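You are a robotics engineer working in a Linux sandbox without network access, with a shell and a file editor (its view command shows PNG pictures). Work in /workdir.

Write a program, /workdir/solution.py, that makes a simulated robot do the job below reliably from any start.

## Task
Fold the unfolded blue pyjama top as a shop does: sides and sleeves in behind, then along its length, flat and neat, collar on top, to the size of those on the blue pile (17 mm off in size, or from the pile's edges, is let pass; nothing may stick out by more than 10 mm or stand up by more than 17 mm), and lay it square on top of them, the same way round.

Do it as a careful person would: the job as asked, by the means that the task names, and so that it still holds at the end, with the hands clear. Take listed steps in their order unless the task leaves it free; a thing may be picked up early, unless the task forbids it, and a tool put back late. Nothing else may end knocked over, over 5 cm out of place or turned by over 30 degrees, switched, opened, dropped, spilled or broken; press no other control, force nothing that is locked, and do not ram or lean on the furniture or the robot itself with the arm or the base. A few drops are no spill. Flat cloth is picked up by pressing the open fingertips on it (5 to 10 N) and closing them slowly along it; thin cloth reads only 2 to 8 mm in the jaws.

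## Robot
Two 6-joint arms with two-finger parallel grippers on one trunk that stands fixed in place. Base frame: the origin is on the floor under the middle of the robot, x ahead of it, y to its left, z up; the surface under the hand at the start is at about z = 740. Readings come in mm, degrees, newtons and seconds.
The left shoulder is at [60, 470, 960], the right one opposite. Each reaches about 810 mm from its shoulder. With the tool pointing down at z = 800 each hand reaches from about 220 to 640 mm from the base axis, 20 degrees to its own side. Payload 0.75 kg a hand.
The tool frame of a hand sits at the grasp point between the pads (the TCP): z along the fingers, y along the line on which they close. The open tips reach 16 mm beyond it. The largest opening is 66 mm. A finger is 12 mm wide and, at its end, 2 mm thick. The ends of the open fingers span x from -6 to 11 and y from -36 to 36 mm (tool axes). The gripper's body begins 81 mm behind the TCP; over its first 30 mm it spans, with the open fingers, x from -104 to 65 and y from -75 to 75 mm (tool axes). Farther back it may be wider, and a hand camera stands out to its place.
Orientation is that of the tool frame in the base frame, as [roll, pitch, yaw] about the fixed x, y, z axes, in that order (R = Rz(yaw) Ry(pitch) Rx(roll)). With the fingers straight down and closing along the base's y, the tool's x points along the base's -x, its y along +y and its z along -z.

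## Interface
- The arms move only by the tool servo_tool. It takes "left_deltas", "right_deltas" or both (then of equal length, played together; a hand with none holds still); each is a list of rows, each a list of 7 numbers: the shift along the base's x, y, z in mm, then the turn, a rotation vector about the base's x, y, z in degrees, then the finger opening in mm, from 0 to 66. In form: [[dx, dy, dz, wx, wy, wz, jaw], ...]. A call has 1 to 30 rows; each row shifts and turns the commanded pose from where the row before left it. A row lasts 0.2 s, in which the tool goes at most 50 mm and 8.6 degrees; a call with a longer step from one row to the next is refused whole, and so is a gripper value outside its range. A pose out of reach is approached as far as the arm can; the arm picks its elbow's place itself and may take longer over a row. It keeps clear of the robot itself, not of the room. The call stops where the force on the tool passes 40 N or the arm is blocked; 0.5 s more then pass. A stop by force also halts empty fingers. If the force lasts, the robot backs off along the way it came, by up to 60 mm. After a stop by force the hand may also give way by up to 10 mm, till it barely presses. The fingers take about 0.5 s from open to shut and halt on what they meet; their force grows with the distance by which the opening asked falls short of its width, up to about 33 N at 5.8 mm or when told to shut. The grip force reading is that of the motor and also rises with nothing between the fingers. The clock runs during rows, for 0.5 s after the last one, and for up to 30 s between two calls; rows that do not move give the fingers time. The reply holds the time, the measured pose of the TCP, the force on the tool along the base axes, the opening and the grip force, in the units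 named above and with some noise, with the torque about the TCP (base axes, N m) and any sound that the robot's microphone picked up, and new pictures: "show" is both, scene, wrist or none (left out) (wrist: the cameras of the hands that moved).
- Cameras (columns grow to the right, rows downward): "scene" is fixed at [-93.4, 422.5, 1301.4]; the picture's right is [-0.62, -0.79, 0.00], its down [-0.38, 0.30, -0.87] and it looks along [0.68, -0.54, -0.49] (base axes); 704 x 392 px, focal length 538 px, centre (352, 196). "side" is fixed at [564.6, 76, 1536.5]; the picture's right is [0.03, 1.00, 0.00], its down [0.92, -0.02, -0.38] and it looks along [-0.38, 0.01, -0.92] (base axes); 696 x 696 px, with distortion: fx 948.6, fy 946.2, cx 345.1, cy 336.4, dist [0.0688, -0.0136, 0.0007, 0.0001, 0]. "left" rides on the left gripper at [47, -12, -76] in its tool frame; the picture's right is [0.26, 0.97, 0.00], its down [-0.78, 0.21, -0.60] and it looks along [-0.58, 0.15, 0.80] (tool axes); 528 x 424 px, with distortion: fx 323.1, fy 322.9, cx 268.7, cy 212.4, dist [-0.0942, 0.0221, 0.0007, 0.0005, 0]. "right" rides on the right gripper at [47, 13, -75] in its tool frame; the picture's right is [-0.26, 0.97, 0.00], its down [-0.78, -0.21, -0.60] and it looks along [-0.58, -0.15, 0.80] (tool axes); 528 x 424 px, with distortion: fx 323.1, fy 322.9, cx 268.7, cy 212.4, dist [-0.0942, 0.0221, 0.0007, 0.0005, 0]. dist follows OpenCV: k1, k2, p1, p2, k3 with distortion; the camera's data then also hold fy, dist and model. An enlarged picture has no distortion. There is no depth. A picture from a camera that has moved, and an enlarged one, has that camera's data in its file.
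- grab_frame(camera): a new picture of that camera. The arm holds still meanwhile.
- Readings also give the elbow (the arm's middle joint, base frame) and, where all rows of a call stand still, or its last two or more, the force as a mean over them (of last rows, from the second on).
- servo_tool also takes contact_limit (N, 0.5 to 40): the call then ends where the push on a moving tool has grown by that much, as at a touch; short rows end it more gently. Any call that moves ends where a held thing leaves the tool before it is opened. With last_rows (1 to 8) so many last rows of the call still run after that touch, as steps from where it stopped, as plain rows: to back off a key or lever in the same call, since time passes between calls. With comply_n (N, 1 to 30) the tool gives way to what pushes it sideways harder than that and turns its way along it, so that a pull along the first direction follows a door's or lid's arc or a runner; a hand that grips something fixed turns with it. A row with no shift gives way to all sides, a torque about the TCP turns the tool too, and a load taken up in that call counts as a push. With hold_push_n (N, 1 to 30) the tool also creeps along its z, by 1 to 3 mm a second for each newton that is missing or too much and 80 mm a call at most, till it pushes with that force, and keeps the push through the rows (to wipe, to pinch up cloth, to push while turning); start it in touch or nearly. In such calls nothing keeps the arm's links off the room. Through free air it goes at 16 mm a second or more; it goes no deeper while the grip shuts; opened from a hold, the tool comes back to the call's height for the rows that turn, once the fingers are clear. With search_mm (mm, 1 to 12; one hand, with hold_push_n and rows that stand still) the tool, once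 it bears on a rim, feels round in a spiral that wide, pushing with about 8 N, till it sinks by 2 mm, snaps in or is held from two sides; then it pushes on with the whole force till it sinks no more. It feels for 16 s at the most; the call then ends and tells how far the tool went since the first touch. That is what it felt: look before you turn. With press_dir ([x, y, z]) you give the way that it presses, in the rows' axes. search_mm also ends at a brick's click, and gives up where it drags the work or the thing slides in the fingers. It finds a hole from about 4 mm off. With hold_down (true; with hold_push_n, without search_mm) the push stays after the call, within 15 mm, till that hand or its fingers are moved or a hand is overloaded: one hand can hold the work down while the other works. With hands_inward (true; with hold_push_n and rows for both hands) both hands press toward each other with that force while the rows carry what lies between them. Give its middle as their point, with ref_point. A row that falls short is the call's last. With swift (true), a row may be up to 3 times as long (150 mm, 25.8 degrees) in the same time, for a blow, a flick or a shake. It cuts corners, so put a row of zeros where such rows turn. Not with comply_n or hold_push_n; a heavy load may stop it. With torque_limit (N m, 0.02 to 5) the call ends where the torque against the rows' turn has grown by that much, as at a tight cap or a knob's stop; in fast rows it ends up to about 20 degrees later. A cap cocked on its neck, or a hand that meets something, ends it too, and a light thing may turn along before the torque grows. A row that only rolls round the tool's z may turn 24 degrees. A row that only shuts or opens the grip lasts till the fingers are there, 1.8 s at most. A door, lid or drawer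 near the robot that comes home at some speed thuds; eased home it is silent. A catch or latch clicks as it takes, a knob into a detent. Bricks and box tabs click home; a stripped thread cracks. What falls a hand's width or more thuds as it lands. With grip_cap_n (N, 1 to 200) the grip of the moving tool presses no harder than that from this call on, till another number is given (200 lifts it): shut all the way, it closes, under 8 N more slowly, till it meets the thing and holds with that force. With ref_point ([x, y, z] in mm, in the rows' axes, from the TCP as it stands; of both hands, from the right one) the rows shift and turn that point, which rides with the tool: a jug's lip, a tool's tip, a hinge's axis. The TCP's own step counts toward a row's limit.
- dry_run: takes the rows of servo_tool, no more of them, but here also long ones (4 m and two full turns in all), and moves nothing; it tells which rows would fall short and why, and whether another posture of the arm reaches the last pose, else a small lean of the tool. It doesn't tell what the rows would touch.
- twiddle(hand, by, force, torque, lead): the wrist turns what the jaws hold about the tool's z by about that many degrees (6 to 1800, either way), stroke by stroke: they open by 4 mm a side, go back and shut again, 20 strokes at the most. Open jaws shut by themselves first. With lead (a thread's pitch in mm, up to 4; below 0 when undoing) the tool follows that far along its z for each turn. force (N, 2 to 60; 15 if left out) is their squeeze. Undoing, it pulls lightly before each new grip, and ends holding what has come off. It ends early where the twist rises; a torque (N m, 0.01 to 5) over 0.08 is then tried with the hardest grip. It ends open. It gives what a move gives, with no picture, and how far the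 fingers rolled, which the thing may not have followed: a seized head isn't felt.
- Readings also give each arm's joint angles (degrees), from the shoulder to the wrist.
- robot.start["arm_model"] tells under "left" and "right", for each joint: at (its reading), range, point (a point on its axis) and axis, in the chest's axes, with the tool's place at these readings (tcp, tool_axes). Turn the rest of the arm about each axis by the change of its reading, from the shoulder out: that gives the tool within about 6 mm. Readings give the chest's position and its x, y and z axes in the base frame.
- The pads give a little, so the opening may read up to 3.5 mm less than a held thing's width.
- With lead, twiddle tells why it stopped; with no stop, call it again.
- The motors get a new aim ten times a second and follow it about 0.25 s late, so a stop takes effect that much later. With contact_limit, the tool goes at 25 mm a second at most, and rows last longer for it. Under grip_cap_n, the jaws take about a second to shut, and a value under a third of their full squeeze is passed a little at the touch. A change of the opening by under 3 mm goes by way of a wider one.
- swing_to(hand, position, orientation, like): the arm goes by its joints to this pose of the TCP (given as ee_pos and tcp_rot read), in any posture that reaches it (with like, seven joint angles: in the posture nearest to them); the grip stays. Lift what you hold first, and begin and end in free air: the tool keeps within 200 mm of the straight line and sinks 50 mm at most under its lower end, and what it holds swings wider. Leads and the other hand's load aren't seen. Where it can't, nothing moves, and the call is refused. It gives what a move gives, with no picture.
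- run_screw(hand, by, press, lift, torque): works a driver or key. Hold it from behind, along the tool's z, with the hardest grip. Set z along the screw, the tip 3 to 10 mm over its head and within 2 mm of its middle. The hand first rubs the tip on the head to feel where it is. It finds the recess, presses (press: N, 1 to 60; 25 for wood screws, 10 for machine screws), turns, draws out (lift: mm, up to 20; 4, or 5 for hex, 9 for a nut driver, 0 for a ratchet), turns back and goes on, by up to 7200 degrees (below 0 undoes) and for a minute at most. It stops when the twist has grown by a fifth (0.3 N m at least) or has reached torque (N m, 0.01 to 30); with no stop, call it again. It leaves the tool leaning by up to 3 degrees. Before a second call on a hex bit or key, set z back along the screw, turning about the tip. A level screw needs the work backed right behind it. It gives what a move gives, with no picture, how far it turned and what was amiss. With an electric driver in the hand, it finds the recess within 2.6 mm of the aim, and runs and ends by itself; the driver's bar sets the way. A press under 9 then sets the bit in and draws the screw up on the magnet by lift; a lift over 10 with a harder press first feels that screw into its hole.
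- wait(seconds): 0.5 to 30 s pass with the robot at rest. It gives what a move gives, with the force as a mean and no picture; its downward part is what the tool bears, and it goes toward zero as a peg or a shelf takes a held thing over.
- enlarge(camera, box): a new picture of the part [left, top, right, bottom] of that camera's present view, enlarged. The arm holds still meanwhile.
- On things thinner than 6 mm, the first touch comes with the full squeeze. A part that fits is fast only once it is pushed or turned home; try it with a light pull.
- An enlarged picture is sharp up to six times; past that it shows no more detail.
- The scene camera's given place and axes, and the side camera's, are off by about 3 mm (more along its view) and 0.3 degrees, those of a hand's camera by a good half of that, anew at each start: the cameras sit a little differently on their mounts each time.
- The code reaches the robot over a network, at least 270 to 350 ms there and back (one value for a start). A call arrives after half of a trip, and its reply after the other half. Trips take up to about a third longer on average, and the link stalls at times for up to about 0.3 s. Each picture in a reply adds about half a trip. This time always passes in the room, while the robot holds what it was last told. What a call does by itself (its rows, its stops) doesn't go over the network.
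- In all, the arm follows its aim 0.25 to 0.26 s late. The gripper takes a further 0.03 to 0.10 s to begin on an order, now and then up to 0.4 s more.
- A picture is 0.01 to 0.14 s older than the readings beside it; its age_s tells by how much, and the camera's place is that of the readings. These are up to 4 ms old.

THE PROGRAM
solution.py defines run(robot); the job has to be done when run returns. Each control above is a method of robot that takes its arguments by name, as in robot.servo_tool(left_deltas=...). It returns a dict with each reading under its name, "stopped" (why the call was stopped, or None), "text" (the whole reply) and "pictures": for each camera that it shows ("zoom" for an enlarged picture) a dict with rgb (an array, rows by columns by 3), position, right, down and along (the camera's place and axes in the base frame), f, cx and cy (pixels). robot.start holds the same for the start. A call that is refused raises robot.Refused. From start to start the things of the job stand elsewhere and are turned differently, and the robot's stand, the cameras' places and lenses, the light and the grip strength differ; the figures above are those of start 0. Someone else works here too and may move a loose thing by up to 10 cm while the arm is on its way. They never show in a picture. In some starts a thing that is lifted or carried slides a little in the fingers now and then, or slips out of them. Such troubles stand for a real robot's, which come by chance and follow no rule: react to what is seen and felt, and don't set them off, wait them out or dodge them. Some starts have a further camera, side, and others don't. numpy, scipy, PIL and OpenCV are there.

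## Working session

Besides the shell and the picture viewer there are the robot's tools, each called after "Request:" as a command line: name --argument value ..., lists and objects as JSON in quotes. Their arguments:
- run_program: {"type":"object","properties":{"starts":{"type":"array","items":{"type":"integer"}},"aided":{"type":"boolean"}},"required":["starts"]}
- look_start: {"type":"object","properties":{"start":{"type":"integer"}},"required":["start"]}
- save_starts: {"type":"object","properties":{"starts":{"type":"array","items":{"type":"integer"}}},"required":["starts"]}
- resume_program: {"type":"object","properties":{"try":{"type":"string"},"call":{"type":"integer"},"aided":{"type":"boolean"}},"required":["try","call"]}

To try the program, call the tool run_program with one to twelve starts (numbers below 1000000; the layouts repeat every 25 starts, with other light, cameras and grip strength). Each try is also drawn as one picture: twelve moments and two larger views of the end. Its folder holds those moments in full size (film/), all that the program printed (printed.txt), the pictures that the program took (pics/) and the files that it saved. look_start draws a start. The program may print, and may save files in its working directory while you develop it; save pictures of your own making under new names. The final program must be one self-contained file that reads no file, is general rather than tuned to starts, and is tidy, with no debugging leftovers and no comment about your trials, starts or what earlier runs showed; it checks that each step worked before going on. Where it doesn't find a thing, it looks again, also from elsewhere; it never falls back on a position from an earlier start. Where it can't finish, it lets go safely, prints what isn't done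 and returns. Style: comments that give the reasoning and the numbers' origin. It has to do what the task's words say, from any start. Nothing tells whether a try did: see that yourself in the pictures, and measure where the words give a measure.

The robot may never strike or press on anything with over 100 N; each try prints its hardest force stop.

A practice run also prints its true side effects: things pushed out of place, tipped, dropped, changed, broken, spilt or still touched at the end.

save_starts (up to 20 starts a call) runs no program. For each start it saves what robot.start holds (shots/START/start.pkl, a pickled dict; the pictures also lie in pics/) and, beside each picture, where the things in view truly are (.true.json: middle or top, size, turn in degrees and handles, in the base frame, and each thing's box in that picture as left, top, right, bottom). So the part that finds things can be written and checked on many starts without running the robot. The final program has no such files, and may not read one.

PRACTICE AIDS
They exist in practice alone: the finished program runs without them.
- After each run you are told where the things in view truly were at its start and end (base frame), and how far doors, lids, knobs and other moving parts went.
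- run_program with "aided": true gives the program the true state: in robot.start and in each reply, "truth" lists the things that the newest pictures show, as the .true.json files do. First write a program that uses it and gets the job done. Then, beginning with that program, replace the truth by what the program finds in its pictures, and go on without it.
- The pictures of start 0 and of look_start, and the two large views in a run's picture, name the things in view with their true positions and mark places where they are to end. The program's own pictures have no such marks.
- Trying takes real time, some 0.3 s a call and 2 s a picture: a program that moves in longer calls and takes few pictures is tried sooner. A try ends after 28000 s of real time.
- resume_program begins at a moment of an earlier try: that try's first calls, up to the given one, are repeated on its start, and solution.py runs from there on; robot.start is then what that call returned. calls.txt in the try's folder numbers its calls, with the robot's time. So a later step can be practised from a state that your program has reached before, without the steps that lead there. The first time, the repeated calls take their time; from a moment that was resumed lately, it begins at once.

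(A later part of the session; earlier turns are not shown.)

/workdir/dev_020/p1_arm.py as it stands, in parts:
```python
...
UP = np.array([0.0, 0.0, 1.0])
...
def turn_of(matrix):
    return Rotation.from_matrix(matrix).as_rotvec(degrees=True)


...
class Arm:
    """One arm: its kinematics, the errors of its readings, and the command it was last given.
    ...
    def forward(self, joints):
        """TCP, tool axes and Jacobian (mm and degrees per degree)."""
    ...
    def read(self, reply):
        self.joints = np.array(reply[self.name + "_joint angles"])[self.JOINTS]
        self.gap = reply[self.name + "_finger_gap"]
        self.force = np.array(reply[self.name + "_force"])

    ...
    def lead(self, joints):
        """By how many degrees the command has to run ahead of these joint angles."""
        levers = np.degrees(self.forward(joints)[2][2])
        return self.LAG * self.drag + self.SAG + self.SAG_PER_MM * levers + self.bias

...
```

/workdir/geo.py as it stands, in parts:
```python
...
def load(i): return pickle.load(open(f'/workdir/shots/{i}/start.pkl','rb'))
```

```bash
cd /workdir && python3 - <<'E'
import pickle,numpy as np
np.set_printoptions(precision=1,suppress=True,linewidth=200)
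st=pickle.load(open('shots/6/start.pkl','rb')); print(st['arm_model']['left']['range'])
for s,ns in ((556,(73,74,75)),(566,(75,76,77,78,79)),(555,(71,72,73,74,75)),(552,(88,89,90))):
    l=pickle.load(open(f'runs/021_start{s}/log.pkl','rb'))
    for j in l['joints']:
        if j['n'] in ns: print(s,j['n'],j['tag'],j['q'],j['qc'],j['qc']-j['q'],j['bias'])
E
sed -n '74,76p' runs/021_start556/calls.txt | cut -c1-600; grep "^#75" runs/021_start556/log.txt; ls runs/021_start556 runs/021_start556/film
```

```text
[[-175.0, 175.0], [-104.0, 70.0], [0.0, 0.0], [2.0, 178.0], [-175.0, 175.0], [-105.0, 126.0], [-175.0, 175.0]]
556 73 lay3 [-20.6  23.7 120.9  41.6  60.3 -49. ] [-21.4  34.7 118.7  46.   53.6 -57.7] [-0.8 11.  -2.2  4.4 -6.7 -8.7] [ -1.    8.4   3.3   6.4 -10.  -10. ]
556 74 open3 [-23.7  25.3 118.4  40.1  62.3 -50.6] [-24.1  35.8 116.6  43.9  55.5 -58.3] [-0.4 10.5 -1.8  3.8 -6.8 -7.7] [ -1.    8.4   3.3   6.4 -10.  -10. ]
556 75 open3 [-24.2  20.9 114.2  38.4  70.2 -46.1] [-25.7  25.2 113.4  40.5  65.9 -51.7] [-1.5  4.3 -0.8  2.1 -4.3 -5.6] [ -1.    8.4   3.3   6.4 -10.  -10. ]
566 75 t_2 [-19.4 -15.5 147.2   3.5  48.1 -35.1] [-19.6 -12.2 149.7   4.1  41.4 -36.2] [-0.2  3.3  2.5  0.6 -6.7 -1.1] [ 0.2  2.7  2.6  0.5 -5.6 -0.9]
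566 76 t_2 [-19.6 -14.7 147.1   3.7  48.1 -35.4] [-19.6 -11.3 148.7   4.3  41.5 -36.2] [-0.   3.4  1.6  0.6 -6.6 -0.8] [ 0.1  3.6  2.5  0.6 -6.1 -0.9]
566 77 t_3 [  6.2 -23.4 153.9   3.5  49.9  -9. ] [  6.  -18.7 156.1   4.3  42.6 -10.5] [-0.2  4.7  2.2  0.8 -7.3 -1.5] [ 0.1  3.6  2.5  0.6 -6.1 -0.9]
566 78 t_3 [  5.3 -13.  158.    3.6  36.1 -10.5] [  5.4 -17.7 155.    4.5  41.8 -11.4] [ 0.1 -4.7 -3.   0.9  5.7 -0.9] [-0.1  4.6  2.3  0.7 -6.8 -1.3]
566 79 pile3 [  6.3  -3.9  95.1  -0.4 108.9 -11.6] [  6.   -2.3  87.1   0.9 112.5 -12.2] [-0.3  1.6 -8.   1.3  3.6 -0.6] [-0.1  4.6  2.3  0.7 -6.8 -1.3]
555 71 t_2 [ 19.3 -24.9 153.4  -1.1  54.7  40.8] [ 20.5 -14.5 157.5  -1.3  39.8  41.7] [  1.2  10.4   4.1  -0.2 -14.9   0.9] [  0.9   7.1   4.    0.5 -11.   -0.5]
555 72 t_2 [ 19.5 -19.8 156.4  -1.2  47.7  41. ] [ 20.6 -12.4 156.5  -1.6  37.7  42.9] [  1.1   7.4   0.1  -0.4 -10.    1.9] [  1.    9.2   4.    0.2 -13.1   0.3]
555 73 t_3 [ 37.3  -3.3 145.5  -0.3  44.2  58.5] [ 37.4   2.4 144.1  -1.6  36.9  59.7] [ 0.1  5.7 -1.4 -1.3 -7.3  1.2] [  1.    9.2   4.    0.2 -13.1   0.3]
555 74 t_3 [ 36.4  -5.5 143.1  -0.7  46.7  58.6] [ 36.6  -1.5 141.9  -2.3  39.7  60.1] [ 0.2  4.  -1.2 -1.6 -7.   1.5] [  0.5   7.1   1.7  -0.4 -10.3   0.7]
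555 75 pile3 [ 12.1   1.   83.5   7.7 114.6  38.8] [ 12.6   2.4  84.4   8.  109.1  39.1] [ 0.5  1.4  0.9  0.3 -5.5  0.3] [  0.5   7.1   1.7  -0.4 -10.3   0.7]
552 88 t_3 [ 22.  -21.8 151.6  -0.6  49.7  -6.1] [ 22.5 -12.6 156.   -0.1  35.3  -5.8] [  0.5   9.2   4.4   0.5 -14.4   0.3] [  0.4   7.1   4.1   0.5 -11.2  -0.2]
552 89 t_3 [ 22.  -13.2 157.5  -0.5  35.8  -5.6] [ 22.4 -11.  155.1   0.1  33.9  -5.7] [ 0.4  2.2 -2.4  0.6 -1.9 -0.1] [  0.4   8.7   4.1   0.6 -12.8  -0.1]
552 90 pile3 [ 19.    1.1  91.7  -2.5 106.2  -9.5] [ 19.3   3.8  86.8  -2.1 105.8  -9.6] [ 0.3  2.7 -4.9  0.4 -0.4 -0.1] [  0.4   8.7   4.1   0.6 -12.8  -0.1]
74 165.1 s servo_tool
75 166.8 s servo_tool
#75 166.8s rt787 put_down open3 | l [400.7 479.4 838.8] e=[  1.5 -10.6 -25.9] F=[0.1 0.6 0.6] gap=49.9 STOP stopped in row 3 (left hand): the arm was blocked; the commanded pose is now the
runs/021_start556:
calls.txt
film
film.png
log.pkl
log.txt
pics
printed.txt
solution.py

runs/021_start556/film:
00_0s.png
01_21s.png
02_27s.png
03_39s.png
04_56s.png
05_70s.png
06_86s.png
07_97s.png
08_114s.png
09_132s.png
10_145s.png
11_167s.png
```

```bash
cd /workdir && python3 - <<'E'
import pickle,numpy as np
np.set_printoptions(precision=1,suppress=True,linewidth=200)
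for s in (556,):
    l=pickle.load(open(f'runs/021_start{s}/log.pkl','rb'))
    for j in l['joints']:
        if j['arm']=='left': print(j['n'],j['tag'],'P' if j['press'] else ' ','U' if j['unsure'] else ' ',j['qc']-j['q'],j['bias'],(j['J']@j['bias']))
E
```

```text
1 calibrate   U [ 0.1 -2.  -0.4  0.2 -0.2 -0.4] [0. 0. 0. 0. 0. 0.] [0. 0. 0. 0. 0. 0.]
2 calibrate     [-0.1 -0.6  0.5  0.1 -0.4 -0.4] [0. 0. 0. 0. 0. 0.] [0. 0. 0. 0. 0. 0.]
3 calibrate     [ 0.  -0.5 -0.3  0.  -0.2  0.1] [ 0.1 -0.2  0.2 -0.  -0.1 -0.1] [-0.5 -0.2  1.1 -0.1 -0.1 -0.2]
4 pile0     [-0.4 -1.7 -1.2  0.   0.5 -0. ] [ 0.1 -0.2  0.3 -0.1 -0.3 -0.1] [-0.4 -0.4 -0.7  0.  -0.1 -0.2]
5 reach     [ 0.3 -0.8  0.  -0.3 -0.5  0.6] [-0.  -0.2 -0.1  0.  -0.   0.1] [ 0.8 -0.4  2.6 -0.2 -0.2  0.1]
6 reach     [ 0.1 -1.2  0.7  0.1 -1.3 -0.2] [ 0.1 -0.1  0.6 -0.1 -0.6  0.3] [-0.7 -0.  -1.7 -0.  -0.2  0.2]
7 slide P   [-0.8 -2.5  1.4 -0.2  1.2 -0.3] [ 0.  -0.3  1.1  0.1 -0.8 -0.1] [-1.4  0.7 -2.1 -0.1 -0.  -0.1]
8 slide   U [-0.1 -2.8 -1.8  0.1  1.1 -0. ] [ 0.  -0.3  1.1  0.1 -0.8 -0.1] [-1.2  0.5 -2.2 -0.1 -0.  -0.1]
9 survey0     [ 0.1 -1.7  1.8  0.3 -1.7 -0. ] [ 0.  -0.3  1.1  0.1 -0.8 -0.1] [-1.5  0.9 -3.5 -0.1 -0.   0. ]
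11 reach     [ 0.1 -0.1  0.5 -0.1 -1.5 -0. ] [ 0.2 -0.1  1.3  0.1 -1.4  0.1] [-1.8 -1.  -5.9 -0.2 -0.1 -0.1]
12 reach     [-0.2  0.6 -0.5 -0.1 -1.1 -0.5] [-0.   0.4  1.3  0.1 -1.7 -0.2] [ -1.3   1.2 -10.8  -0.    0.1  -0.1]
13 slide P   [-0.6 -0.7 -0.3 -0.2  1.  -0.5] [-0.1  0.9  0.8  0.1 -1.3 -0.3] [ -1.1   2.7 -12.9   0.2   0.3  -0.2]
14 slide   U [-0.1 -3.1  0.9 -0.1 -1.1 -0.3] [-0.1  0.9  0.8  0.1 -1.3 -0.3] [ -0.3   1.9 -13.    0.2   0.3  -0.2]
15 survey0     [-0.4 -1.9  3.4  0.3 -3.1 -1.2] [-0.1  0.9  0.8  0.1 -1.3 -0.3] [ 2.6 -1.1 -9.8  0.2  0.3 -0. ]
17 reach     [-0.3  0.9  0.3 -0.1 -2.9 -0.2] [-0.2  0.4  2.   0.1 -2.3 -0.7] [ -1.9   3.7 -13.8   0.2  -0.1  -0.4]
18 reach     [-0.2  1.7 -0.5  0.1 -2.  -0.2] [-0.1  1.5  1.3  0.1 -2.6 -0.5] [ -2.4   3.5 -20.3   0.2   0.1  -0.3]
19 slide P   [-0.7  0.8 -1.5  0.1  0.6 -0.6] [-0.1  2.   0.8  0.1 -2.1 -0.4] [ -3.    3.3 -25.3   0.4   0.5  -0.2]
20 slide   U [-0.3 -2.  -0.2 -0.1 -1.7  0.1] [-0.1  2.   0.8  0.1 -2.1 -0.4] [ -1.3   2.2 -25.4   0.4   0.5  -0.2]
21 survey0     [-0.1 -1.3  5.6  0.4 -5.6 -1.5] [-0.1  2.   0.8  0.1 -2.1 -0.4] [  6.2  -4.7 -17.2   0.4   0.5  -0. ]
23 hover     [-0.5  3.2  1.7  0.1 -5.4 -0.3] [-0.2  1.2  3.1  0.2 -4.  -0.9] [ -5.8   6.1 -22.1   0.1   0.4  -0.5]
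24 hover     [-0.4  4.1  0.5  0.2 -4.7 -0.3] [-0.3  2.9  2.1  0.2 -4.9 -0.6] [ -4.1   5.  -28.1  -0.    0.2  -0.1]
25 down     [-0.4  4.2 -0.4 -0.1 -4.4 -0.2] [-0.2  3.9  0.7  0.3 -4.5 -0.5] [ -1.1   2.2 -29.8  -0.1   0.1  -0.1]
26 press P   [-0.4  3.2 -0.3  0.  -3.  -0.1] [-0.2  3.9  0.7  0.3 -4.5 -0.5] [ -1.4   2.5 -29.8  -0.1   0.1  -0.1]
27 close P U [ 0.1  5.1 -0.7 -0.1 -4.8 -0.1] [-0.2  3.9  0.7  0.3 -4.5 -0.5] [ -1.3   2.6 -30.6  -0.1   0.1  -0.1]
32 over   U [ 0.   2.6  1.  -0.  -4.8 -0.2] [-0.2  3.9  0.7  0.3 -4.5 -0.5] [  2.5  -1.  -42.5  -0.1   0.1  -0.2]
33 over     [-0.1  3.4 -0.   0.3 -4.1 -0.4] [-0.2  3.9  0.7  0.3 -4.5 -0.5] [  1.3   1.1 -42.4  -0.1   0.1  -0.2]
34 open     [ 0.   3.3 -0.5  0.1 -4.5 -0.3] [-0.3  4.   0.2  0.3 -4.2 -0.6] [  1.6   1.  -42.2  -0.    0.2  -0.2]
35 open     [-0.8  1.7  4.2  1.1 -7.1 -2.5] [-0.3  4.   0.2  0.3 -4.2 -0.6] [ 10.1  -5.4 -26.    0.1   0.    0.5]
36 survey1     [-0.2 -0.2  5.7  0.5 -7.1 -1.6] [-0.4  3.7  2.1  0.6 -5.8 -1.4] [ 14.3 -10.7 -35.2  -0.4   0.2  -0.2]
38 hover     [ 0.1  3.8  1.5  1.6 -6.4 -1.9] [-0.4  2.6  4.3  0.6 -6.5 -1.6] [ -0.1  10.7 -38.8   0.6  -0.4   0.4]
39 hover     [-0.1  4.9  1.1  3.  -6.1 -3.8] [-0.2  3.8  2.7  1.4 -6.2 -2. ] [ -1.1   7.6 -38.7   0.3  -0.3   0.3]
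40 down     [-0.3  4.9 -0.2  4.  -5.4 -4.9] [-0.2  4.9  1.3  2.5 -5.9 -3.3] [ -0.5   6.4 -41.5   0.3  -0.2   0.1]
41 press P   [-0.2  4.3 -0.4  3.7 -4.9 -4.3] [-0.2  4.9  1.3  2.5 -5.9 -3.3] [ -0.8   6.8 -41.6   0.3  -0.2   0.1]
42 close P U [-0.6  6.7 -0.9  3.5 -5.5 -4.7] [-0.2  4.9  1.3  2.5 -5.9 -3.3] [ -0.7   6.7 -43.2   0.3  -0.2   0.2]
43 raise   U [-0.2  1.4  4.6 -0.9 -7.9  0.7] [-0.2  4.9  1.3  2.5 -5.9 -3.3] [ -3.2  -8.6 -41.2   0.1   1.6  -2.2]
45 flip     [-0.5  3.7 -0.6  1.5 -4.2 -2. ] [-0.2  4.9  1.3  2.5 -5.9 -3.3] [  0.2  -2.8 -54.8  -1.2   0.6  -0.2]
46 lay     [-0.5  3.8 -0.5  1.  -3.6 -2.1] [-0.3  4.7  0.5  1.6 -4.5 -2.5] [  0.4   0.5 -49.4  -0.4   0.5  -0. ]
47 open2     [-0.4  3.5 -0.5  0.5 -4.3 -2. ] [-0.3  4.7  0.5  1.6 -4.5 -2.5] [  0.    0.5 -49.6  -0.4   0.5  -0.2]
48 sweep     [-0.5  3.4 -0.2  1.2 -4.2 -2. ] [-0.3  4.7  0.5  1.6 -4.5 -2.5] [ -0.5   2.2 -50.2   0.    0.4  -0.3]
49 up2     [-0.1 -1.4  6.3  0.2 -7.3 -2.1] [-0.3  4.7  0.5  1.6 -4.5 -2.5] [  8.7 -10.5 -41.5  -0.8   1.1  -1.2]
50 survey2a     [-0.4 -1.7  8.   0.4 -7.9 -1.8] [-0.2  2.8  3.3  1.  -6.  -2.2] [  8.8  -9.2 -35.   -0.7   0.3  -1. ]
52 stroke     [-0.3  2.8  1.7  1.4 -5.7 -2.3] [-0.4  1.4  5.6  0.7 -7.1 -2.1] [ -1.5  10.2 -40.2   0.2  -0.6   0.3]
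53 stroke     [-0.3 -0.3  1.8  2.3 -4.8 -3.3] [-0.4  3.1  3.1  1.1 -5.7 -2.4] [  2.6   6.9 -48.    0.5  -0.2   0.6]
54 survey2b     [-0.4 -1.3  6.7  0.2 -7.  -2.1] [-0.4  3.1  3.1  1.1 -5.7 -2.4] [  9.4  -8.5 -35.9  -0.5   0.7  -1. ]
56 reach     [-0.3  3.4  0.1  1.4 -4.8 -2.2] [-0.5  1.8  4.8  0.7 -6.5 -2.1] [  1.5   9.2 -42.9   0.5  -0.5   0.7]
57 reach     [-0.1  4.2 -1.2  1.7 -4.2 -2.7] [-0.3  3.8  1.7  1.1 -5.3 -2.3] [ -0.1   6.1 -46.7   0.4  -0.4   0.3]
58 slide P   [-0.2  3.4 -1.2  1.2 -2.8 -2.1] [-0.2  4.5  0.6  1.3 -4.6 -2.4] [ -0.9   4.6 -48.8   0.3  -0.   -0. ]
59 slide   U [-0.6 -0.   1.5  1.6 -4.8 -2.6] [-0.2  4.5  0.6  1.3 -4.6 -2.4] [  1.7   0.8 -49.1   0.    0.2  -0.3]
60 survey2     [ -0.3  -1.7  10.4   0.6 -10.3  -2.6] [-0.2  4.5  0.6  1.3 -4.6 -2.4] [ 14.4 -16.2 -32.8  -0.7   0.9  -1.5]
63 pile2     [ -0.3  -2.5  13.5  -0.6 -11.5  -1.5] [-0.4  2.3  5.4  1.  -7.6 -2.4] [ 21.8  -7.9 -42.1  -1.8   0.5  -1.5]
64 hover     [-0.2  1.9  5.5  1.2 -8.5 -2.5] [-0.2 -0.2  9.8  0.2 -9.7 -2. ] [ -0.5   6.2 -49.1   0.2  -0.5   0.6]
65 hover     [-0.3  3.4  2.8  1.2 -7.3 -2.5] [-0.3  2.1  7.   0.8 -8.5 -2.6] [ -2.1   6.8 -56.8   0.2   0.1   0.1]
66 down     [-0.3  5.1 -0.2  1.1 -5.5 -2.5] [-0.4  3.7  4.3  0.9 -7.3 -2.4] [ -3.3   8.8 -59.2   0.4   0.2   0.2]
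67 press P   [-0.3  5.  -1.   0.7 -4.9 -2.4] [-0.4  3.7  4.3  0.9 -7.3 -2.4] [ -3.2   8.5 -59.6   0.3   0.3   0.2]
68 close P U [-0.2  7.6 -3.3  2.5 -4.  -4.4] [-0.4  3.7  4.3  0.9 -7.3 -2.4] [ -0.5  15.2 -61.2   1.9  -0.2   2.7]
69 hang   U [ 0.   1.2  2.9  1.9 -7.4 -3.9] [-0.4  3.7  4.3  0.9 -7.3 -2.4] [  3.3   6.  -60.8   0.6   0.    1. ]
70 bring     [ -0.8   7.3   3.5   8.5 -10.5 -11.5] [-0.4  3.7  4.3  0.9 -7.3 -2.4] [ -5.7  13.  -39.7   2.   -0.2   1.2]
71 lay3     [ -1.3   7.    3.4   6.2  -9.9 -10.4] [-0.6  7.9  3.5  6.8 -9.6 -9.5] [  4.1  -4.1 -54.3  -2.   -0.2  -0.2]
72 lay3     [-0.3 10.2  0.2  5.1 -8.4 -8.9] [ -1.    8.4   3.3   6.4 -10.  -10. ] [  3.9   0.4 -59.2  -1.4  -2.2   1.5]
73 lay3     [-0.8 11.  -2.2  4.4 -6.7 -8.7] [ -1.    8.4   3.3   6.4 -10.  -10. ] [ -4.7   0.6 -61.1  -0.1  -1.7   2.2]
74 open3     [-0.4 10.5 -1.8  3.8 -6.8 -7.7] [ -1.    8.4   3.3   6.4 -10.  -10. ] [ -4.1  -1.1 -62.1  -0.5  -2.1   2.2]
75 open3     [-1.5  4.3 -0.8  2.1 -4.3 -5.6] [ -1.    8.4   3.3   6.4 -10.  -10. ] [  5.9  -1.3 -63.1  -1.8  -3.1   2.3]
```

```bash
cd /workdir && cat > t_bias.py <<'E'
import pickle,numpy as np,sys
np.set_printoptions(precision=1,suppress=True,linewidth=200)
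exec(open('dev/p1_arm.py').read())
def resid(run,s,name='left'):
    st=pickle.load(open(f'shots/{s%25}/start.pkl','rb')); a=Arm(name,st)
    l=pickle.load(open(f'runs/{run}_start{s}/log.pkl','rb')); out=[]
    for j in l['joints']:
        if j['arm']!=name: continue
        a.drag=j['drag']; a.bias=np.zeros(6)
        p,R,_=a.forward(j['q']+a.lead(j['q']))
        out.append((j['n'],j['tag'],j['press'],j['unsure'],np.r_[p-j['cmd'][0],turn_of(R@j['cmd'][1].T)],j))
    return out
if __name__=='__main__':
    for n,t,p,u,r,j in resid(sys.argv[1],int(sys.argv[2])): print(n,t.ljust(9),'P' if p else ' ','U' if u else ' ',r,j['drag'])
E
python3 t_bias.py 021 566
```

```text
1 calibrate   U [-0.1 -0.2 -1.3  0.2  0.2 -0. ] [ 1.   1.  -1.   0.1  1.   1. ]
2 calibrate     [ 0.6  0.3  0.   0.  -0.1 -0.1] [-1.   1.   1.  -0.2 -1.  -1. ]
3 calibrate     [ 0.2  1.5 -0.2  0.  -0.1 -0.1] [-1.  1. -1.  1.  1.  1.]
4 pile0         [ 2.   0.1 -1.1  0.   0.2 -0.3] [-1. -1. -1. -1.  1. -1.]
5 reach         [-0.5  0.6 -0.3  0.2  0.2 -0.3] [ 1.  1. -1. -1. -1.  1.]
6 reach         [-0.2  0.6  0.2  0.2  0.  -0. ] [ 0.9  1.   1.  -1.  -1.   1. ]
7 slide     P   [ 0.1  1.6  5.8 -0.  -0.2 -0.1] [ 0.9  1.   1.  -1.  -1.   1. ]
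8 slide       U [-1.4  0.3 -2.1  0.4  0.3  0. ] [ 0.5 -1.  -1.   0.1  1.  -1. ]
9 survey0       [-0.3 -0.6  2.5  0.3  0.4 -0.1] [ 1. -1.  1.  1.  1. -1.]
11 reach         [ 1.6  1.2  7.5 -0.2 -0.1  0. ] [-1.  1. -1. -1. -1.  1.]
12 reach         [ 0.7  1.8  6.9  0.1 -0.2  0.1] [-0.1  1.   1.  -1.  -1.   1. ]
13 slide     P   [-0.6 -2.3 12.8 -0.5 -0.7  0.1] [-0.1  1.   1.  -1.  -1.   1. ]
14 slide       U [-1.4  2.  -1.2  0.5  0.8 -0. ] [-0.6 -1.  -1.   0.9  1.  -1. ]
15 survey0       [-2.1 -0.   9.9  0.3  0.3 -0.2] [ 1. -1.  1.  1.  1. -1.]
17 hover         [-0.7  1.8 10.4  0.2  0.1  0.1] [-1.  1.  1. -1. -1.  1.]
18 hover         [-0.8  1.7 10.4  0.1  0.3 -0.1] [-0.6  1.   1.  -0.5 -1.   1. ]
19 down          [-0.7  2.1 10.   0.1  0.2  0.5] [-0.1  1.   1.  -1.  -1.   0.8]
20 press     P   [-0.5  2.7 19.1 -0.  -0.   0.3] [-0.1  1.   1.  -1.  -1.   0.8]
21 close     P U [-0.3  4.2 19.4 -0.   0.1  0.3] [-0.1  1.   1.  -1.  -1.   0.8]
26 over        U [-1.8  2.  21.8  0.   0.  -0.3] [ 1.   1.   1.  -0.8 -1.   1. ]
27 over          [ 0.1 -1.  15.2 -0.5 -0.2  0.2] [ 1.   1.  -1.  -0.7 -0.7  1. ]
28 open          [-1.6 -0.3 14.9 -0.1  0.1  0.1] [ 1.   1.  -0.4 -0.8 -1.   1. ]
29 open          [-1.1 -0.2 10.2  0.4  0.3  0.2] [-1. -1.  1.  1.  1. -1.]
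30 survey1       [-0.6  0.8 10.   0.3  0.1  0.1] [ 1.  -0.8 -1.  -1.   1.   1. ]
32 hover         [-1.5  2.5  9.9  0.3  0.5  0.2] [ 1.   1.   0.2 -0.1 -1.   1. ]
33 hover         [-0.4  0.7 11.8 -0.2  0.1 -0.3] [ 1.  1.  1.  1. -1. -1.]
34 down          [-2.   1.1 10.7  0.2  0.5 -0.4] [ 1.   1.   0.6  1.  -1.  -1. ]
35 press     P   [-3.5  2.7 22.   0.6  0.4 -0.2] [ 1.   1.   0.6  1.  -1.  -1. ]
36 close     P U [-3.5 -1.8 22.4 -0.2 -0.1 -0.3] [ 1.   1.   0.6  1.  -1.  -1. ]
37 raise       U [-0.4  1.7 16.8  0.3  0.3  0. ] [ 1. -1.  1. -1.  1.  1.]
39 flip          [ 0.7  1.5 16.  -0.3 -0.1 -0.2] [-1.  1. -1.  1. -1.  1.]
40 lay           [ 1.3  0.3 16.2 -0.3 -0.   0.4] [-1.   1.  -1.  -0.2 -1.  -0.1]
41 open2         [ 0.6  1.  13.5 -0.   0.1 -0.2] [-1.  -0.7  1.  -1.  -1.  -1. ]
42 sweep         [ 1.6  0.  17.5 -0.5 -0.3  0.1] [-1.   1.  -1.  -1.  -1.  -0.8]
43 up2           [-0.1  0.5  8.6  0.4  0.4  0.1] [ 1. -1.  1. -1.  1. -1.]
44 survey2a      [-0.3  0.6  9.9  0.2 -0.1  0.2] [ 1. -1.  1. -1.  1.  1.]
46 stroke        [-1.1  0.2 14.5  0.2 -0.   0.1] [ 1.  1. -1.  1. -1.  1.]
47 stroke        [-2.3  3.2  0.5  0.9  1.3  0.4] [-1.  -1.   0.7 -1.   1.   1. ]
48 survey2b      [ 0.6  0.1 10.2  0.5  0.1  0.1] [ 1. -1.  1. -1.  1. -1.]
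50 reach         [ 0.7  1.8 18.3 -0.1 -0.3 -0.1] [-1.   1.  -1.   0.8  1.   1. ]
51 reach         [ 3.5 -0.5 20.1 -0.4 -0.5 -0. ] [-0.1  1.  -0.8  1.  -1.  -1. ]
52 slide     P   [ 2.2 -5.7 24.7 -0.9 -0.8 -0. ] [-0.1  1.  -0.8  1.  -1.  -1. ]
53 slide       U [-0.2  0.6  7.1  0.7  0.4  0.1] [ 0.1 -1.  -1.  -1.   1.   1. ]
54 survey2       [ 0.2  0.1 22.6  0.5  0.1 -0.1] [ 1. -1.  1. -1.  1. -1.]
57 pile2         [ 1.7  0.8 20.8  0.1  0.3 -0.2] [-1.  1. -1. -1.  1. -1.]
58 hover         [-1.5  0.2 26.4  0.2 -0.1  0. ] [ 1.  1. -1.  1. -1.  1.]
59 hover         [-2.2 -0.8 26.   0.2 -0.3 -0.2] [ 0.3  1.   1.   1.  -1.  -1. ]
60 down          [ 0.4  0.3 25.9 -0.  -0.2 -0.2] [-0.3  1.   1.   1.  -1.  -1. ]
61 press     P   [ 0.3  3.4 37.8  0.2  0.2  0.2] [-0.3  1.   1.   1.  -1.  -1. ]
62 close     P U [ 7.3 -2.9 38.9 -1.4 -1.2  0.4] [-0.3  1.   1.   1.  -1.  -1. ]
63 hang        U [-0.5  0.3 22.8  0.1 -0.1 -0.1] [ 1.  1. -1. -1.  1.  1.]
64 bring         [ 1.7  0.4 23.2  0.2  0.2  0.4] [-1.  -1.   1.   0.5  0.8 -1. ]
65 lay3          [-1.   1.1 22.9  0.3  0.5  0.2] [-1.  -1.  -0.8 -1.   1.  -1. ]
66 lay3          [-0.2  0.8 23.9  0.3  0.2  0.2] [-1.  1. -1.  1.  1. -1.]
67 lay3          [ 0.4 -0.1 24.3  0.1  0.2  0. ] [-1.  1. -1.  1. -1. -1.]
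68 open3         [ 0.7  1.  22.8  0.3  0.2  0.3] [-1.  1. -1. -1.  1.  0.]
69 open3         [-1.2  1.1 21.9  0.2  0.4  0.4] [-1. -1. -1. -1.  1.  1.]
70 pile1         [ 1.8  0.7 24.2  0.1  0.4 -0.1] [ 1.   0.9 -1.  -1.   1.   1. ]
71 t_0           [-0.2  0.8 24.1 -0.2  0.6  0.1] [-1.  1.  1. -1. -1.  1.]
72 t_0           [ 0.4  1.9 23.9  0.2  0.4  0.1] [-0.5 -1.  -1.  -1.   1.   1. ]
73 t_1           [ 1.1  1.7 24.7 -0.   0.4  0.4] [-0.6  1.  -1.  -0.1  0.   1. ]
74 t_1           [-0.7  0.6 23.8 -0.   0.6  0.3] [-0.4 -1.  -1.  -0.3  1.   1. ]
75 t_2           [ 1.9  1.5 24.3  0.3 -0.3  0.1] [-1.  -1.   1.  -0.4 -0.8 -1. ]
76 t_2           [ 0.6  1.  25.   0.1 -0.  -0. ] [-1.  -1.  -1.   0.2  1.  -1. ]
77 t_3           [-1.6 -0.1 23.8  0.2 -0.1  0.4] [ 1.  -1.   1.   0.2  1.   1. ]
78 t_3           [ -5.8   4.2 -18.5   0.9   0.5   0.5] [-0.7 -1.  -1.   0.8  1.  -1. ]
79 pile3         [-13.6   4.  -27.6   1.8   2.5   0. ] [ 1.  1. -1. -1.  1. -1.]
```

```bash
cd /workdir && cat > t_bfit.py <<'E'
from t_bias import *
import glob
from scipy.optimize import least_squares
D=[]; seg=0
for d in sorted(glob.glob('runs/02[01]_start*')):
    run=d[5:8]; s=int(d.split('start')[1]); l=pickle.load(open(d+'/log.pkl','rb'))
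    for name in ('left','right'):
        a=Arm(name,pickle.load(open(f'shots/{s%25}/start.pkl','rb'))); js=[j for j in l['joints'] if j['arm']==name]; corr=0; seg+=1
        for k,j in enumerate(js):
            if j['press']: seg+=1; corr=0; continue
            if j['tag'] in('t_2','t_3','pile3','s_pile'): break
            a.drag=j['drag']; a.bias=j['bias']; p,R,J=a.forward(j['q'])
            r0=np.r_[j['cmd'][0]-p+corr*UP,turn_of(j['cmd'][1]@R.T)]
            if j['tag'] not in('down','open','open2','open3','lay','sweep','lay3','stroke','t_0','t_1'):
                D.append(dict(seg=seg,J=J,r=r0,drag=j['drag'],q=j['q'],tag=j['tag'],s=s,name=name,p=p))
            if j['unsure'] and k+1<len(js) and not js[k+1]['unsure']:
                corr+=(J@(j['qc']-j['q']-a.lead(j['q'])))[2]
pickle.dump(D,open('/tmp/D.pkl','wb')); print(len(D))
E
python3 t_bfit.py; cat > t_bfit2.py <<'E'
import pickle,numpy as np
np.set_printoptions(precision=3,suppress=True,linewidth=200)
D=pickle.load(open('/tmp/D.pkl','rb')); W=np.array([1,1,1,3,3,3.])
segs={s:i for i,s in enumerate(sorted({d['seg'] for d in D}))}
def feats(d,mode):
    lev=np.degrees(d['J'][2])/500; g=d['drag']; F=[]; N=[]
    def add(j,v,n): F.append(d['J'][:,j]*v); N.append(f'{n}{j}')
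    for j in range(6): add(j,g[j],'lag')
    for j in (1,2): add(j,1,'sag')
    for j in (1,3): add(j,lev[j],'mm')
    if mode>=1: add(1,g[1]*abs(lev[1]),'lagmm')
    if mode>=2: add(2,g[2]*abs(lev[2]),'lagmm'); add(2,lev[2],'mm'); add(4,lev[4],'mm')
    if mode>=3: add(1,lev[1]**2,'mm2'); add(1,g[1]*lev[1]**2,'lagmm2')
    return np.array(F).T,N
for mode in range(4):
    A=np.array([feats(d,mode)[0] for d in D])*W[None,:,None]; N=feats(D[0],mode)[1]; b=np.array([d['r'] for d in D])*W; S=np.array([segs[d['seg']] for d in D]); w=np.ones(len(D))
    for it in range(6):
        A2=A.copy(); b2=b.copy(); n=np.bincount(S,w)
        b2[:,2]-=(np.bincount(S,w*b[:,2])/n)[S]
        for k in range(A.shape[2]): A2[:,2,k]-=(np.bincount(S,w*A[:,2,k])/n)[S]
        x=np.linalg.lstsq((A2*np.sqrt(w)[:,None,None]).reshape(-1,A.shape[2]),(b2*np.sqrt(w)[:,None]).ravel(),rcond=None)[0]
        e=b2-A2@x; w=1/(1+(np.linalg.norm(e,axis=1)/8)**2)
    print(mode,dict(zip(N,x.round(3).tolist())),'\n  rms',np.sqrt((e**2*w[:,None]).sum(0)/w.sum())/W,'p99',np.percentile(abs(e),99,axis=0)/W)
    if mode in(0,2):
        T=np.array([d['tag'] for d in D])
        print('  '+' '.join(f"{t}:{np.mean(e[T==t,2]):.1f}±{np.std(e[T==t,2]):.1f}" for t in dict.fromkeys(T)))
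E
python3 t_bfit2.py
```

```text
1222
0 {'lag0': 0.142, 'lag1': 1.133, 'lag2': 0.443, 'lag3': 0.056, 'lag4': 0.227, 'lag5': 0.164, 'sag1': 0.09, 'sag2': -0.379, 'mm1': 1.511, 'mm3': 1.74} 
  rms [1.987 1.69  1.695 0.209 0.247 0.181] p99 [7.495 6.057 5.429 0.592 0.708 0.458]
  calibrate:0.5±1.3 pile0:-0.4±1.7 reach:-0.9±1.6 slide:2.0±1.6 survey0:-1.4±1.6 hover:0.5±1.2 over:-0.5±1.5 survey1:-1.7±2.1 raise:-0.3±1.2 flip:-0.9±1.2 up2:1.5±1.1 survey2:-0.3±1.0 pile2:1.9±2.3 hang:0.9±1.4 bring:-0.9±1.3 pile1:2.1±1.4 t_p:-0.6±1.5 t_s:-0.5±1.5 t_o:-0.4±1.6 t_c:-0.6±1.4 t_i:-0.1±1.5 letgo:-0.4±2.1 survey2a:0.7±0.9 survey2b:0.9±2.0
1 {'lag0': 0.143, 'lag1': 0.339, 'lag2': 0.433, 'lag3': 0.063, 'lag4': 0.213, 'lag5': 0.17, 'sag1': 0.087, 'sag2': -0.374, 'mm1': 1.545, 'mm3': 1.765, 'lagmm1': 0.798} 
  rms [1.978 1.693 1.268 0.189 0.19  0.181] p99 [7.707 5.912 4.478 0.531 0.59  0.456]
2 {'lag0': 0.143, 'lag1': 0.32, 'lag2': 0.724, 'lag3': 0.062, 'lag4': 0.227, 'lag5': 0.17, 'sag1': 0.151, 'sag2': -0.535, 'mm1': 1.617, 'mm3': 1.822, 'lagmm1': 0.817, 'lagmm2': -0.501, 'mm2': -0.291, 'mm4': 0.403} 
  rms [1.98  1.691 1.245 0.189 0.19  0.181] p99 [7.79  5.872 4.284 0.509 0.592 0.467]
  calibrate:-0.0±1.0 pile0:1.0±1.6 reach:-0.2±1.5 slide:0.2±1.5 survey0:-0.3±1.1 hover:0.0±1.0 over:0.2±1.4 survey1:-0.8±2.0 raise:-0.5±1.1 flip:-0.6±1.3 up2:0.4±1.0 survey2:0.4±0.9 pile2:0.0±1.7 hang:-0.4±1.2 bring:0.6±1.2 pile1:0.2±1.4 t_p:-0.0±0.7 t_s:-0.2±1.0 t_o:-0.2±1.0 t_c:-0.1±1.5 t_i:0.1±0.6 letgo:0.2±1.9 survey2a:0.6±0.8 survey2b:0.7±1.8
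3 {'lag0': 0.143, 'lag1': 0.613, 'lag2': 0.703, 'lag3': 0.063, 'lag4': 0.227, 'lag5': 0.17, 'sag1': 0.439, 'sag2': -0.506, 'mm1': 2.251, 'mm3': 1.807, 'lagmm1': 0.181, 'lagmm2': -0.46, 'mm2': -0.239, 'mm4': 0.404, 'mm21': 0.333, 'lagmm21': 0.326} 
  rms [1.976 1.69  1.243 0.189 0.19  0.181] p99 [7.785 5.899 4.265 0.516 0.594 0.467]
```

```bash
cd /workdir && cat >> t_bfit2.py <<'E'
    if mode==1:
        T=np.array([d['tag'] for d in D]); Nn=np.array([d['name'] for d in D]); St=np.array([d['s'] for d in D]); np.set_printoptions(precision=1)
        for t in dict.fromkeys(T): print(t.ljust(10),*[f"{n[0]} {e[(T==t)&(Nn==n),:2].mean(0)} {e[(T==t)&(Nn==n),:2].std(0)}" for n in('left','right') if ((T==t)&(Nn==n)).any()])
        for s in dict.fromkeys(St): print(s,*[f"{n[0]} {e[(St==s)&(Nn==n),:2].mean(0)} {e[(St==s)&(Nn==n),:2].std(0)}" for n in('left','right')])
        break
E
python3 t_bfit2.py | tail -52
```

```text
  rms [1.987 1.69  1.695 0.209 0.247 0.181] p99 [7.495 6.057 5.429 0.592 0.708 0.458]
  calibrate:0.5±1.3 pile0:-0.4±1.7 reach:-0.9±1.6 slide:2.0±1.6 survey0:-1.4±1.6 hover:0.5±1.2 over:-0.5±1.5 survey1:-1.7±2.1 raise:-0.3±1.2 flip:-0.9±1.2 up2:1.5±1.1 survey2:-0.3±1.0 pile2:1.9±2.3 hang:0.9±1.4 bring:-0.9±1.3 pile1:2.1±1.4 t_p:-0.6±1.5 t_s:-0.5±1.5 t_o:-0.4±1.6 t_c:-0.6±1.4 t_i:-0.1±1.5 letgo:-0.4±2.1 survey2a:0.7±0.9 survey2b:0.9±2.0
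1 {'lag0': 0.143, 'lag1': 0.339, 'lag2': 0.433, 'lag3': 0.063, 'lag4': 0.213, 'lag5': 0.17, 'sag1': 0.087, 'sag2': -0.374, 'mm1': 1.545, 'mm3': 1.765, 'lagmm1': 0.798} 
  rms [1.978 1.693 1.268 0.189 0.19  0.181] p99 [7.707 5.912 4.478 0.531 0.59  0.456]
calibrate  l [-0.1 -0. ] [1.1 1. ] r [-0.  -0.5] [1.2 1.1]
pile0      l [-0.5  0.5] [1.1 1.3]
reach      l [-0.4  0.2] [2.2 1.4] r [-0.1  0.5] [1.8 1.4]
slide      l [-1.1  1.1] [2.5 3.3] r [-0.7  0. ] [2.3 2. ]
survey0    l [ 0.2 -0.2] [1.6 1.8] r [0.1 0.3] [2.  1.5]
hover      l [0.2 0.3] [2.2 2.9] r [-0.5  0.2] [2.  1.5]
over       l [-0.2 -1. ] [2.5 1.7] r [0.1 1.5] [1.8 1.4]
survey1    l [ 0.8 -0.4] [2.1 1.8] r [0.6 0.7] [2.2 2. ]
raise      l [-0.1 -0. ] [2.8 1.4] r [-0.   0.6] [2.1 1.5]
flip       l [-0.3 -0.6] [3.8 1.9] r [0.6 0.3] [2.3 1.9]
up2        l [-0.3  0.4] [2.3 1.5] r [-0.2  0.1] [2.  1.2]
survey2    l [-0.2  0. ] [2.  5.3] r [0.4 0.4] [3.8 3.2]
pile2      l [0.2 0.5] [2.5 5.4]
hang       l [0.1 1. ] [1.9 5.1]
bring      l [-0.7  1.8] [2.8 4.7]
pile1      l [0.3 0.6] [2.7 5.9]
t_p        l [ 0.1 -0.7] [3.1 2. ]
t_s        l [ 0.2 -0.4] [2.4 1. ]
t_o        l [-0.  -0.3] [2.9 1.4]
t_c        l [-0.7 -1.1] [2.  1.7]
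t_i        l [-0.2 -1.7] [2.4 1.6]
letgo      l [ 0.5 -0.2] [1.9 1.9] r [-3.7  2.3] [0.7 0.6]
survey2a   l [-0.8  0.8] [3.4 2.1] r [0.5 1.1] [3.1 0.9]
survey2b   l [0.8 1.9] [1.3 1.1] r [1.7 0.8] [1.6 2.3]
525 l [3.7 0.6] [2.1 1.7] r [ 1.7 -2.1] [2.3 1.9]
526 l [0.7 0.1] [0.8 0.7] r [-0.2  0.3] [0.9 0.9]
527 l [-1.8 -1.3] [1.2 1. ] r [-0.3 -0.1] [1.1 1. ]
528 l [ 1.3 -2.1] [1.6 1.8] r [0.9 0.6] [1.  0.8]
530 l [-0.9 -0.1] [1.6 1.6] r [1.8 0.8] [1.8 2.1]
531 l [0.4 0.3] [1.3 1.2] r [-0.5  0. ] [1.3 1.2]
533 l [-1.2 -0.8] [1.3 1.2] r [-2.   0.8] [1.4 1. ]
534 l [-0.8  0.7] [1.4 1.6] r [-3.3 -1.1] [2.  1.2]
536 l [ 1.2 -0.1] [1.1 1.2] r [1.  0.1] [1.2 0.8]
538 l [-1.9  0.2] [1.6 0.8] r [1.3 0.5] [1.3 0.9]
540 l [-1.1 -1.3] [1.4 1.7] r [1.3 0.4] [1.3 1.1]
542 l [ 1.6 -1. ] [1.  0.7] r [-1.  -0.1] [1.1 1. ]
550 l [0.2 0.3] [1.  1.1] r [ 0.9 -0.2] [0.7 0.8]
551 l [-0.1  0.1] [1.5 0.9] r [ 0.2 -0.3] [1.3 1.2]
552 l [-1.1 -0.6] [1.4 1.1] r [-0.9  1.3] [1.1 1. ]
553 l [0.6 5.1] [1.9 8.8] r [2.2 2.7] [3.5 3.7]
555 l [ 1.  -0.6] [1.8 2.1] r [-1.9  1. ] [2.2 1.2]
556 l [0.3 2. ] [1.4 1.7] r [-0.9  0.3] [1.4 1.3]
558 l [-4.6  1.2] [2.9 1.8] r [ 0.8 -0.2] [1.4 1.8]
561 l [-0.7  0.4] [1.  1.5] r [-1.8  1.1] [1.1 2. ]
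563 l [-1.4  1. ] [1.9 1.7] r [-1.8  1. ] [2.3 1.5]
566 l [-0.2 -0.3] [1.1 0.9] r [ 0.2 -0.2] [0.8 0.7]
569 l [ 0.8 -0.4] [1.3 1.1] r [-0.9 -1.2] [1.1 1.4]
573 l [ 1.5 -0.7] [1.2 1.1] r [1.4 0. ] [1.2 1. ]
```

```bash
cd /workdir && grep -n "def square_up" -A32 dev_020/p5_task.py | head -70; for s in 551 561 569 573 563 550 552 556; do echo == $s; grep -E "^(top|squared|  hem end)" runs/021_start$s/log.txt | cut -c1-62; done
```

```text
125:def square_up(rig, top, pile):
126-    """Slide the top, under two fingertips, till it lies straight ahead with its sleeve clear of the pile."""
127-    table = rig.eyes.table
128-    clear = pile[1] - 95 / np.cos(np.radians(pile[2])) + np.tan(np.radians(pile[2])) * (HEM_X - 337 - pile[0]) - 303
129-    middle = place_points([-175, 0], top)[1]
130-    goal = np.array([max(HEM_X, top[0] + 5), min(np.clip(middle, -50, -25), clear), 0.0, *top[3:]])
131-    SPY.goal = goal   #dev
132-
133-    def spot(arm, share, height=0.0):
134-        return place_points([-175, arm.side * (115 + 2 * share), table + height], top + (goal - top) * share)
135-
136-    axes = {arm: arm.within_reach(spot(arm, 1), arm.within_reach(spot(arm, 0), tool())) for arm in rig.arms}
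137-    mark("reach")   #dev
138-    rig.move({arm: [(spot(arm, 0, height), axes[arm], 0.0) for height in (70, 10)] for arm in rig.arms}, rest=1)
139-    count = int(max(np.linalg.norm(spot(arm, 1) - spot(arm, 0)) for arm in rig.arms) / 14) + 1
140-    mark("slide")   #dev
141-    rig.press({arm: [(spot(arm, share), axes[arm], 0.0) for share in np.r_[np.zeros(6), np.linspace(0, 1, count + 1)]]
142-               for arm in rig.arms}, 4.0)
143-    rig.move({arm: [(arm.aim[0] + 35 * UP, axes[arm], 0.0)] for arm in rig.arms}, rest=1)
144-    mark("survey0")   #dev
145-    top, _, matched = rig.eyes.fit(survey(rig), top_outline, goal, [15, 15, 4, 0.01, 0.01], gates=(40, 25, 15, 10, 6, 4))
146-    say("squared", top, goal, coverage(top_outline(top), matched))   #dev
147-    return top
148-
149-
150-def take_sleeves(rig, top):
151-    def pinch(arm, pose):
152-        return Pinch(place_points([SLEEVE_U, arm.side * (260 - SLEEVE_BITE), rig.eyes.table], pose),
153-                     heading(pose[2] + arm.side * 90), tool(pose[2]), SLEEVE_BITE + 14)
154-
155-    empty = list(rig.arms)
156-    for attempt in range(3):
157-        pinches = {arm: pinch(arm, top) for arm in empty}
== 551
top [662.4 -14.7  12.5  -0.2  -0.2] 1.0 0.012589928057553957 7
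top? [675.  -27.1   7.9  -0.2  -0.2] 0.75 0.08
top? [681.6 -31.2   6.3  -0.2  -0.2] 0.66 0.13
top? [681.7 -31.1   6.3  -0.2  -0.2] 0.62 0.15
top? [681.7 -31.1   6.3  -0.2  -0.2] 0.62 0.15
top? [681.3 -31.    6.3  -0.2  -0.2] 0.63 0.16
top? [681.3 -30.9   6.3  -0.2  -0.2] 0.63 0.16
== 561
top [696.8 -48.8   3.9  -0.1  -0.1] 1.0 0.014134275618374558 7
top? [691.  -36.1   4.7  -0.1  -0.1] 0.68 0.09
top? [691.  -36.1   4.7  -0.1  -0.1] 0.56 0.16
top? [691.1 -35.6   4.8  -0.1  -0.1] 0.56 0.16
top? [690.9 -35.2   4.8  -0.1  -0.1] 0.57 0.16
top? [691.  -35.    4.9  -0.1  -0.1] 0.57 0.16
== 569
top [669.5 -27.6   8.8  -0.    0. ] 1.0 0.013921113689095127 7
top? [678.  -32.5   6.2  -0.    0. ] 0.79 0.05
top? [681.7 -34.3   5.4  -0.    0. ] 0.69 0.1
top? [681.7 -34.8   5.3  -0.    0. ] 0.63 0.15
top? [681.8 -34.8   5.3  -0.    0. ] 0.6 0.18
top? [681.8 -34.7   5.3  -0.    0. ] 0.6 0.18
top? [681.5 -34.3   5.3  -0.    0. ] 0.6 0.17
top? [681.5 -34.3   5.3  -0.    0. ] 0.6 0.17
== 573
top [674.9 -24.3   6.7   0.1  -0. ] 1.0 0.03436426116838488 73
top? [680.9 -35.2   4.7   0.1  -0. ] 0.79 0.03
top? [681.2 -37.9   4.2   0.1  -0.1] 0.69 0.07
top? [681.5 -36.    4.4   0.1  -0.1] 0.67 0.11
top? [681.6 -36.1   4.3   0.1  -0.1] 0.64 0.15
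top? [681.6 -35.8   4.4   0.1  -0.1] 0.62 0.16
top? [681.6 -35.7   4.4   0.1  -0.1] 0.62 0.16
top? [681.5 -36.    4.3   0.1  -0.1] 0.62 0.16
top? [681.5 -35.9   4.3   0.1  -0.1] 0.62 0.16
== 563
top [657.2   4.7  10.6   0.    0.2] 1.0 0.015444015444015444 7
top? [669.7  -7.4   6.6   0.    0.2] 0.71 0.07
top? [675.2 -14.5   4.9   0.    0.2] 0.66 0.11
top? [679.6 -19.3   3.6   0.    0.2] 0.65 0.13
  hem end [-21.7 -21.9  -6.1   0.   -0. ]
top? [701.9 -33.7  -1.6   0.    0.2] 0.94 0.01
squared [701.9 -33.7  -1.6   0.    0.2] [706.  -27.6   0.    0
== 550
top [667.8  79.4   6.6   0.2   0. ] 1.0 0.018656716417910446 7
top? [674.4 -23.6  -1.8   0.2   0. ] 0.93 0.01
  hem end [-6.5  5.1  1.4  0.  -0. ]
top? [704.1 -24.2  -0.4   0.2   0. ] 1.0 0.01
squared [704.1 -24.2  -0.4   0.2   0. ] [706.  -25.    0.    0
== 552
top [672.6   4.9   7.3   0.    0. ] 1.0 0.055865921787709494 7
top? [680.4 -10.3   4.5   0.    0. ] 0.76 0.05
top? [680.6 -10.9   4.3   0.    0. ] 0.67 0.1
top? [680.1 -14.6   3.8   0.    0. ] 0.62 0.14
  hem end [-20.6 -27.2  -7.1   0.   -0. ]
top? [680.2 -14.4   3.8   0.    0. ] 0.62 0.14
  hem end [-20.7 -27.6  -7.2  -0.   -0. ]
top? [705.1 -26.6  -0.3   0.    0. ] 0.99 0.01
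squared [705.1 -26.6  -0.3   0.    0. ] [706. -25.   0.   0.  
top? [451.8 -29.8  -1.8 231.6 172.7] 0.97 0.0
top? [453.3 -34.6  -5.6 228.5 174. ] 0.98 0.0
== 556
top [661.2 -51.8   5.3   0.1   0.2] 1.0 0.11796733212341198 73
top? [667.9 -44.3   4.4   0.1   0.2] 0.85 0.03
top? [671.7 -44.2   3.4   0.1   0.2] 0.81 0.06
  hem end [-13.1  -8.7  -2.5  -0.   -0. ]
top? [705.6 -54.6  -1.2   0.1   0.2] 1.0 0.01
squared [705.6 -54.6  -1.2   0.1   0.2] [706.  -50.    0.    0
top? [445.  -60.6  -3.4 211.7 184.9] 0.93 0.04
top? [450.3 -59.7  -3.3 220.1 187.1] 0.99 0.0
top? [454.5 -61.5  -4.6 224.  187.7] 0.99 0.0
```

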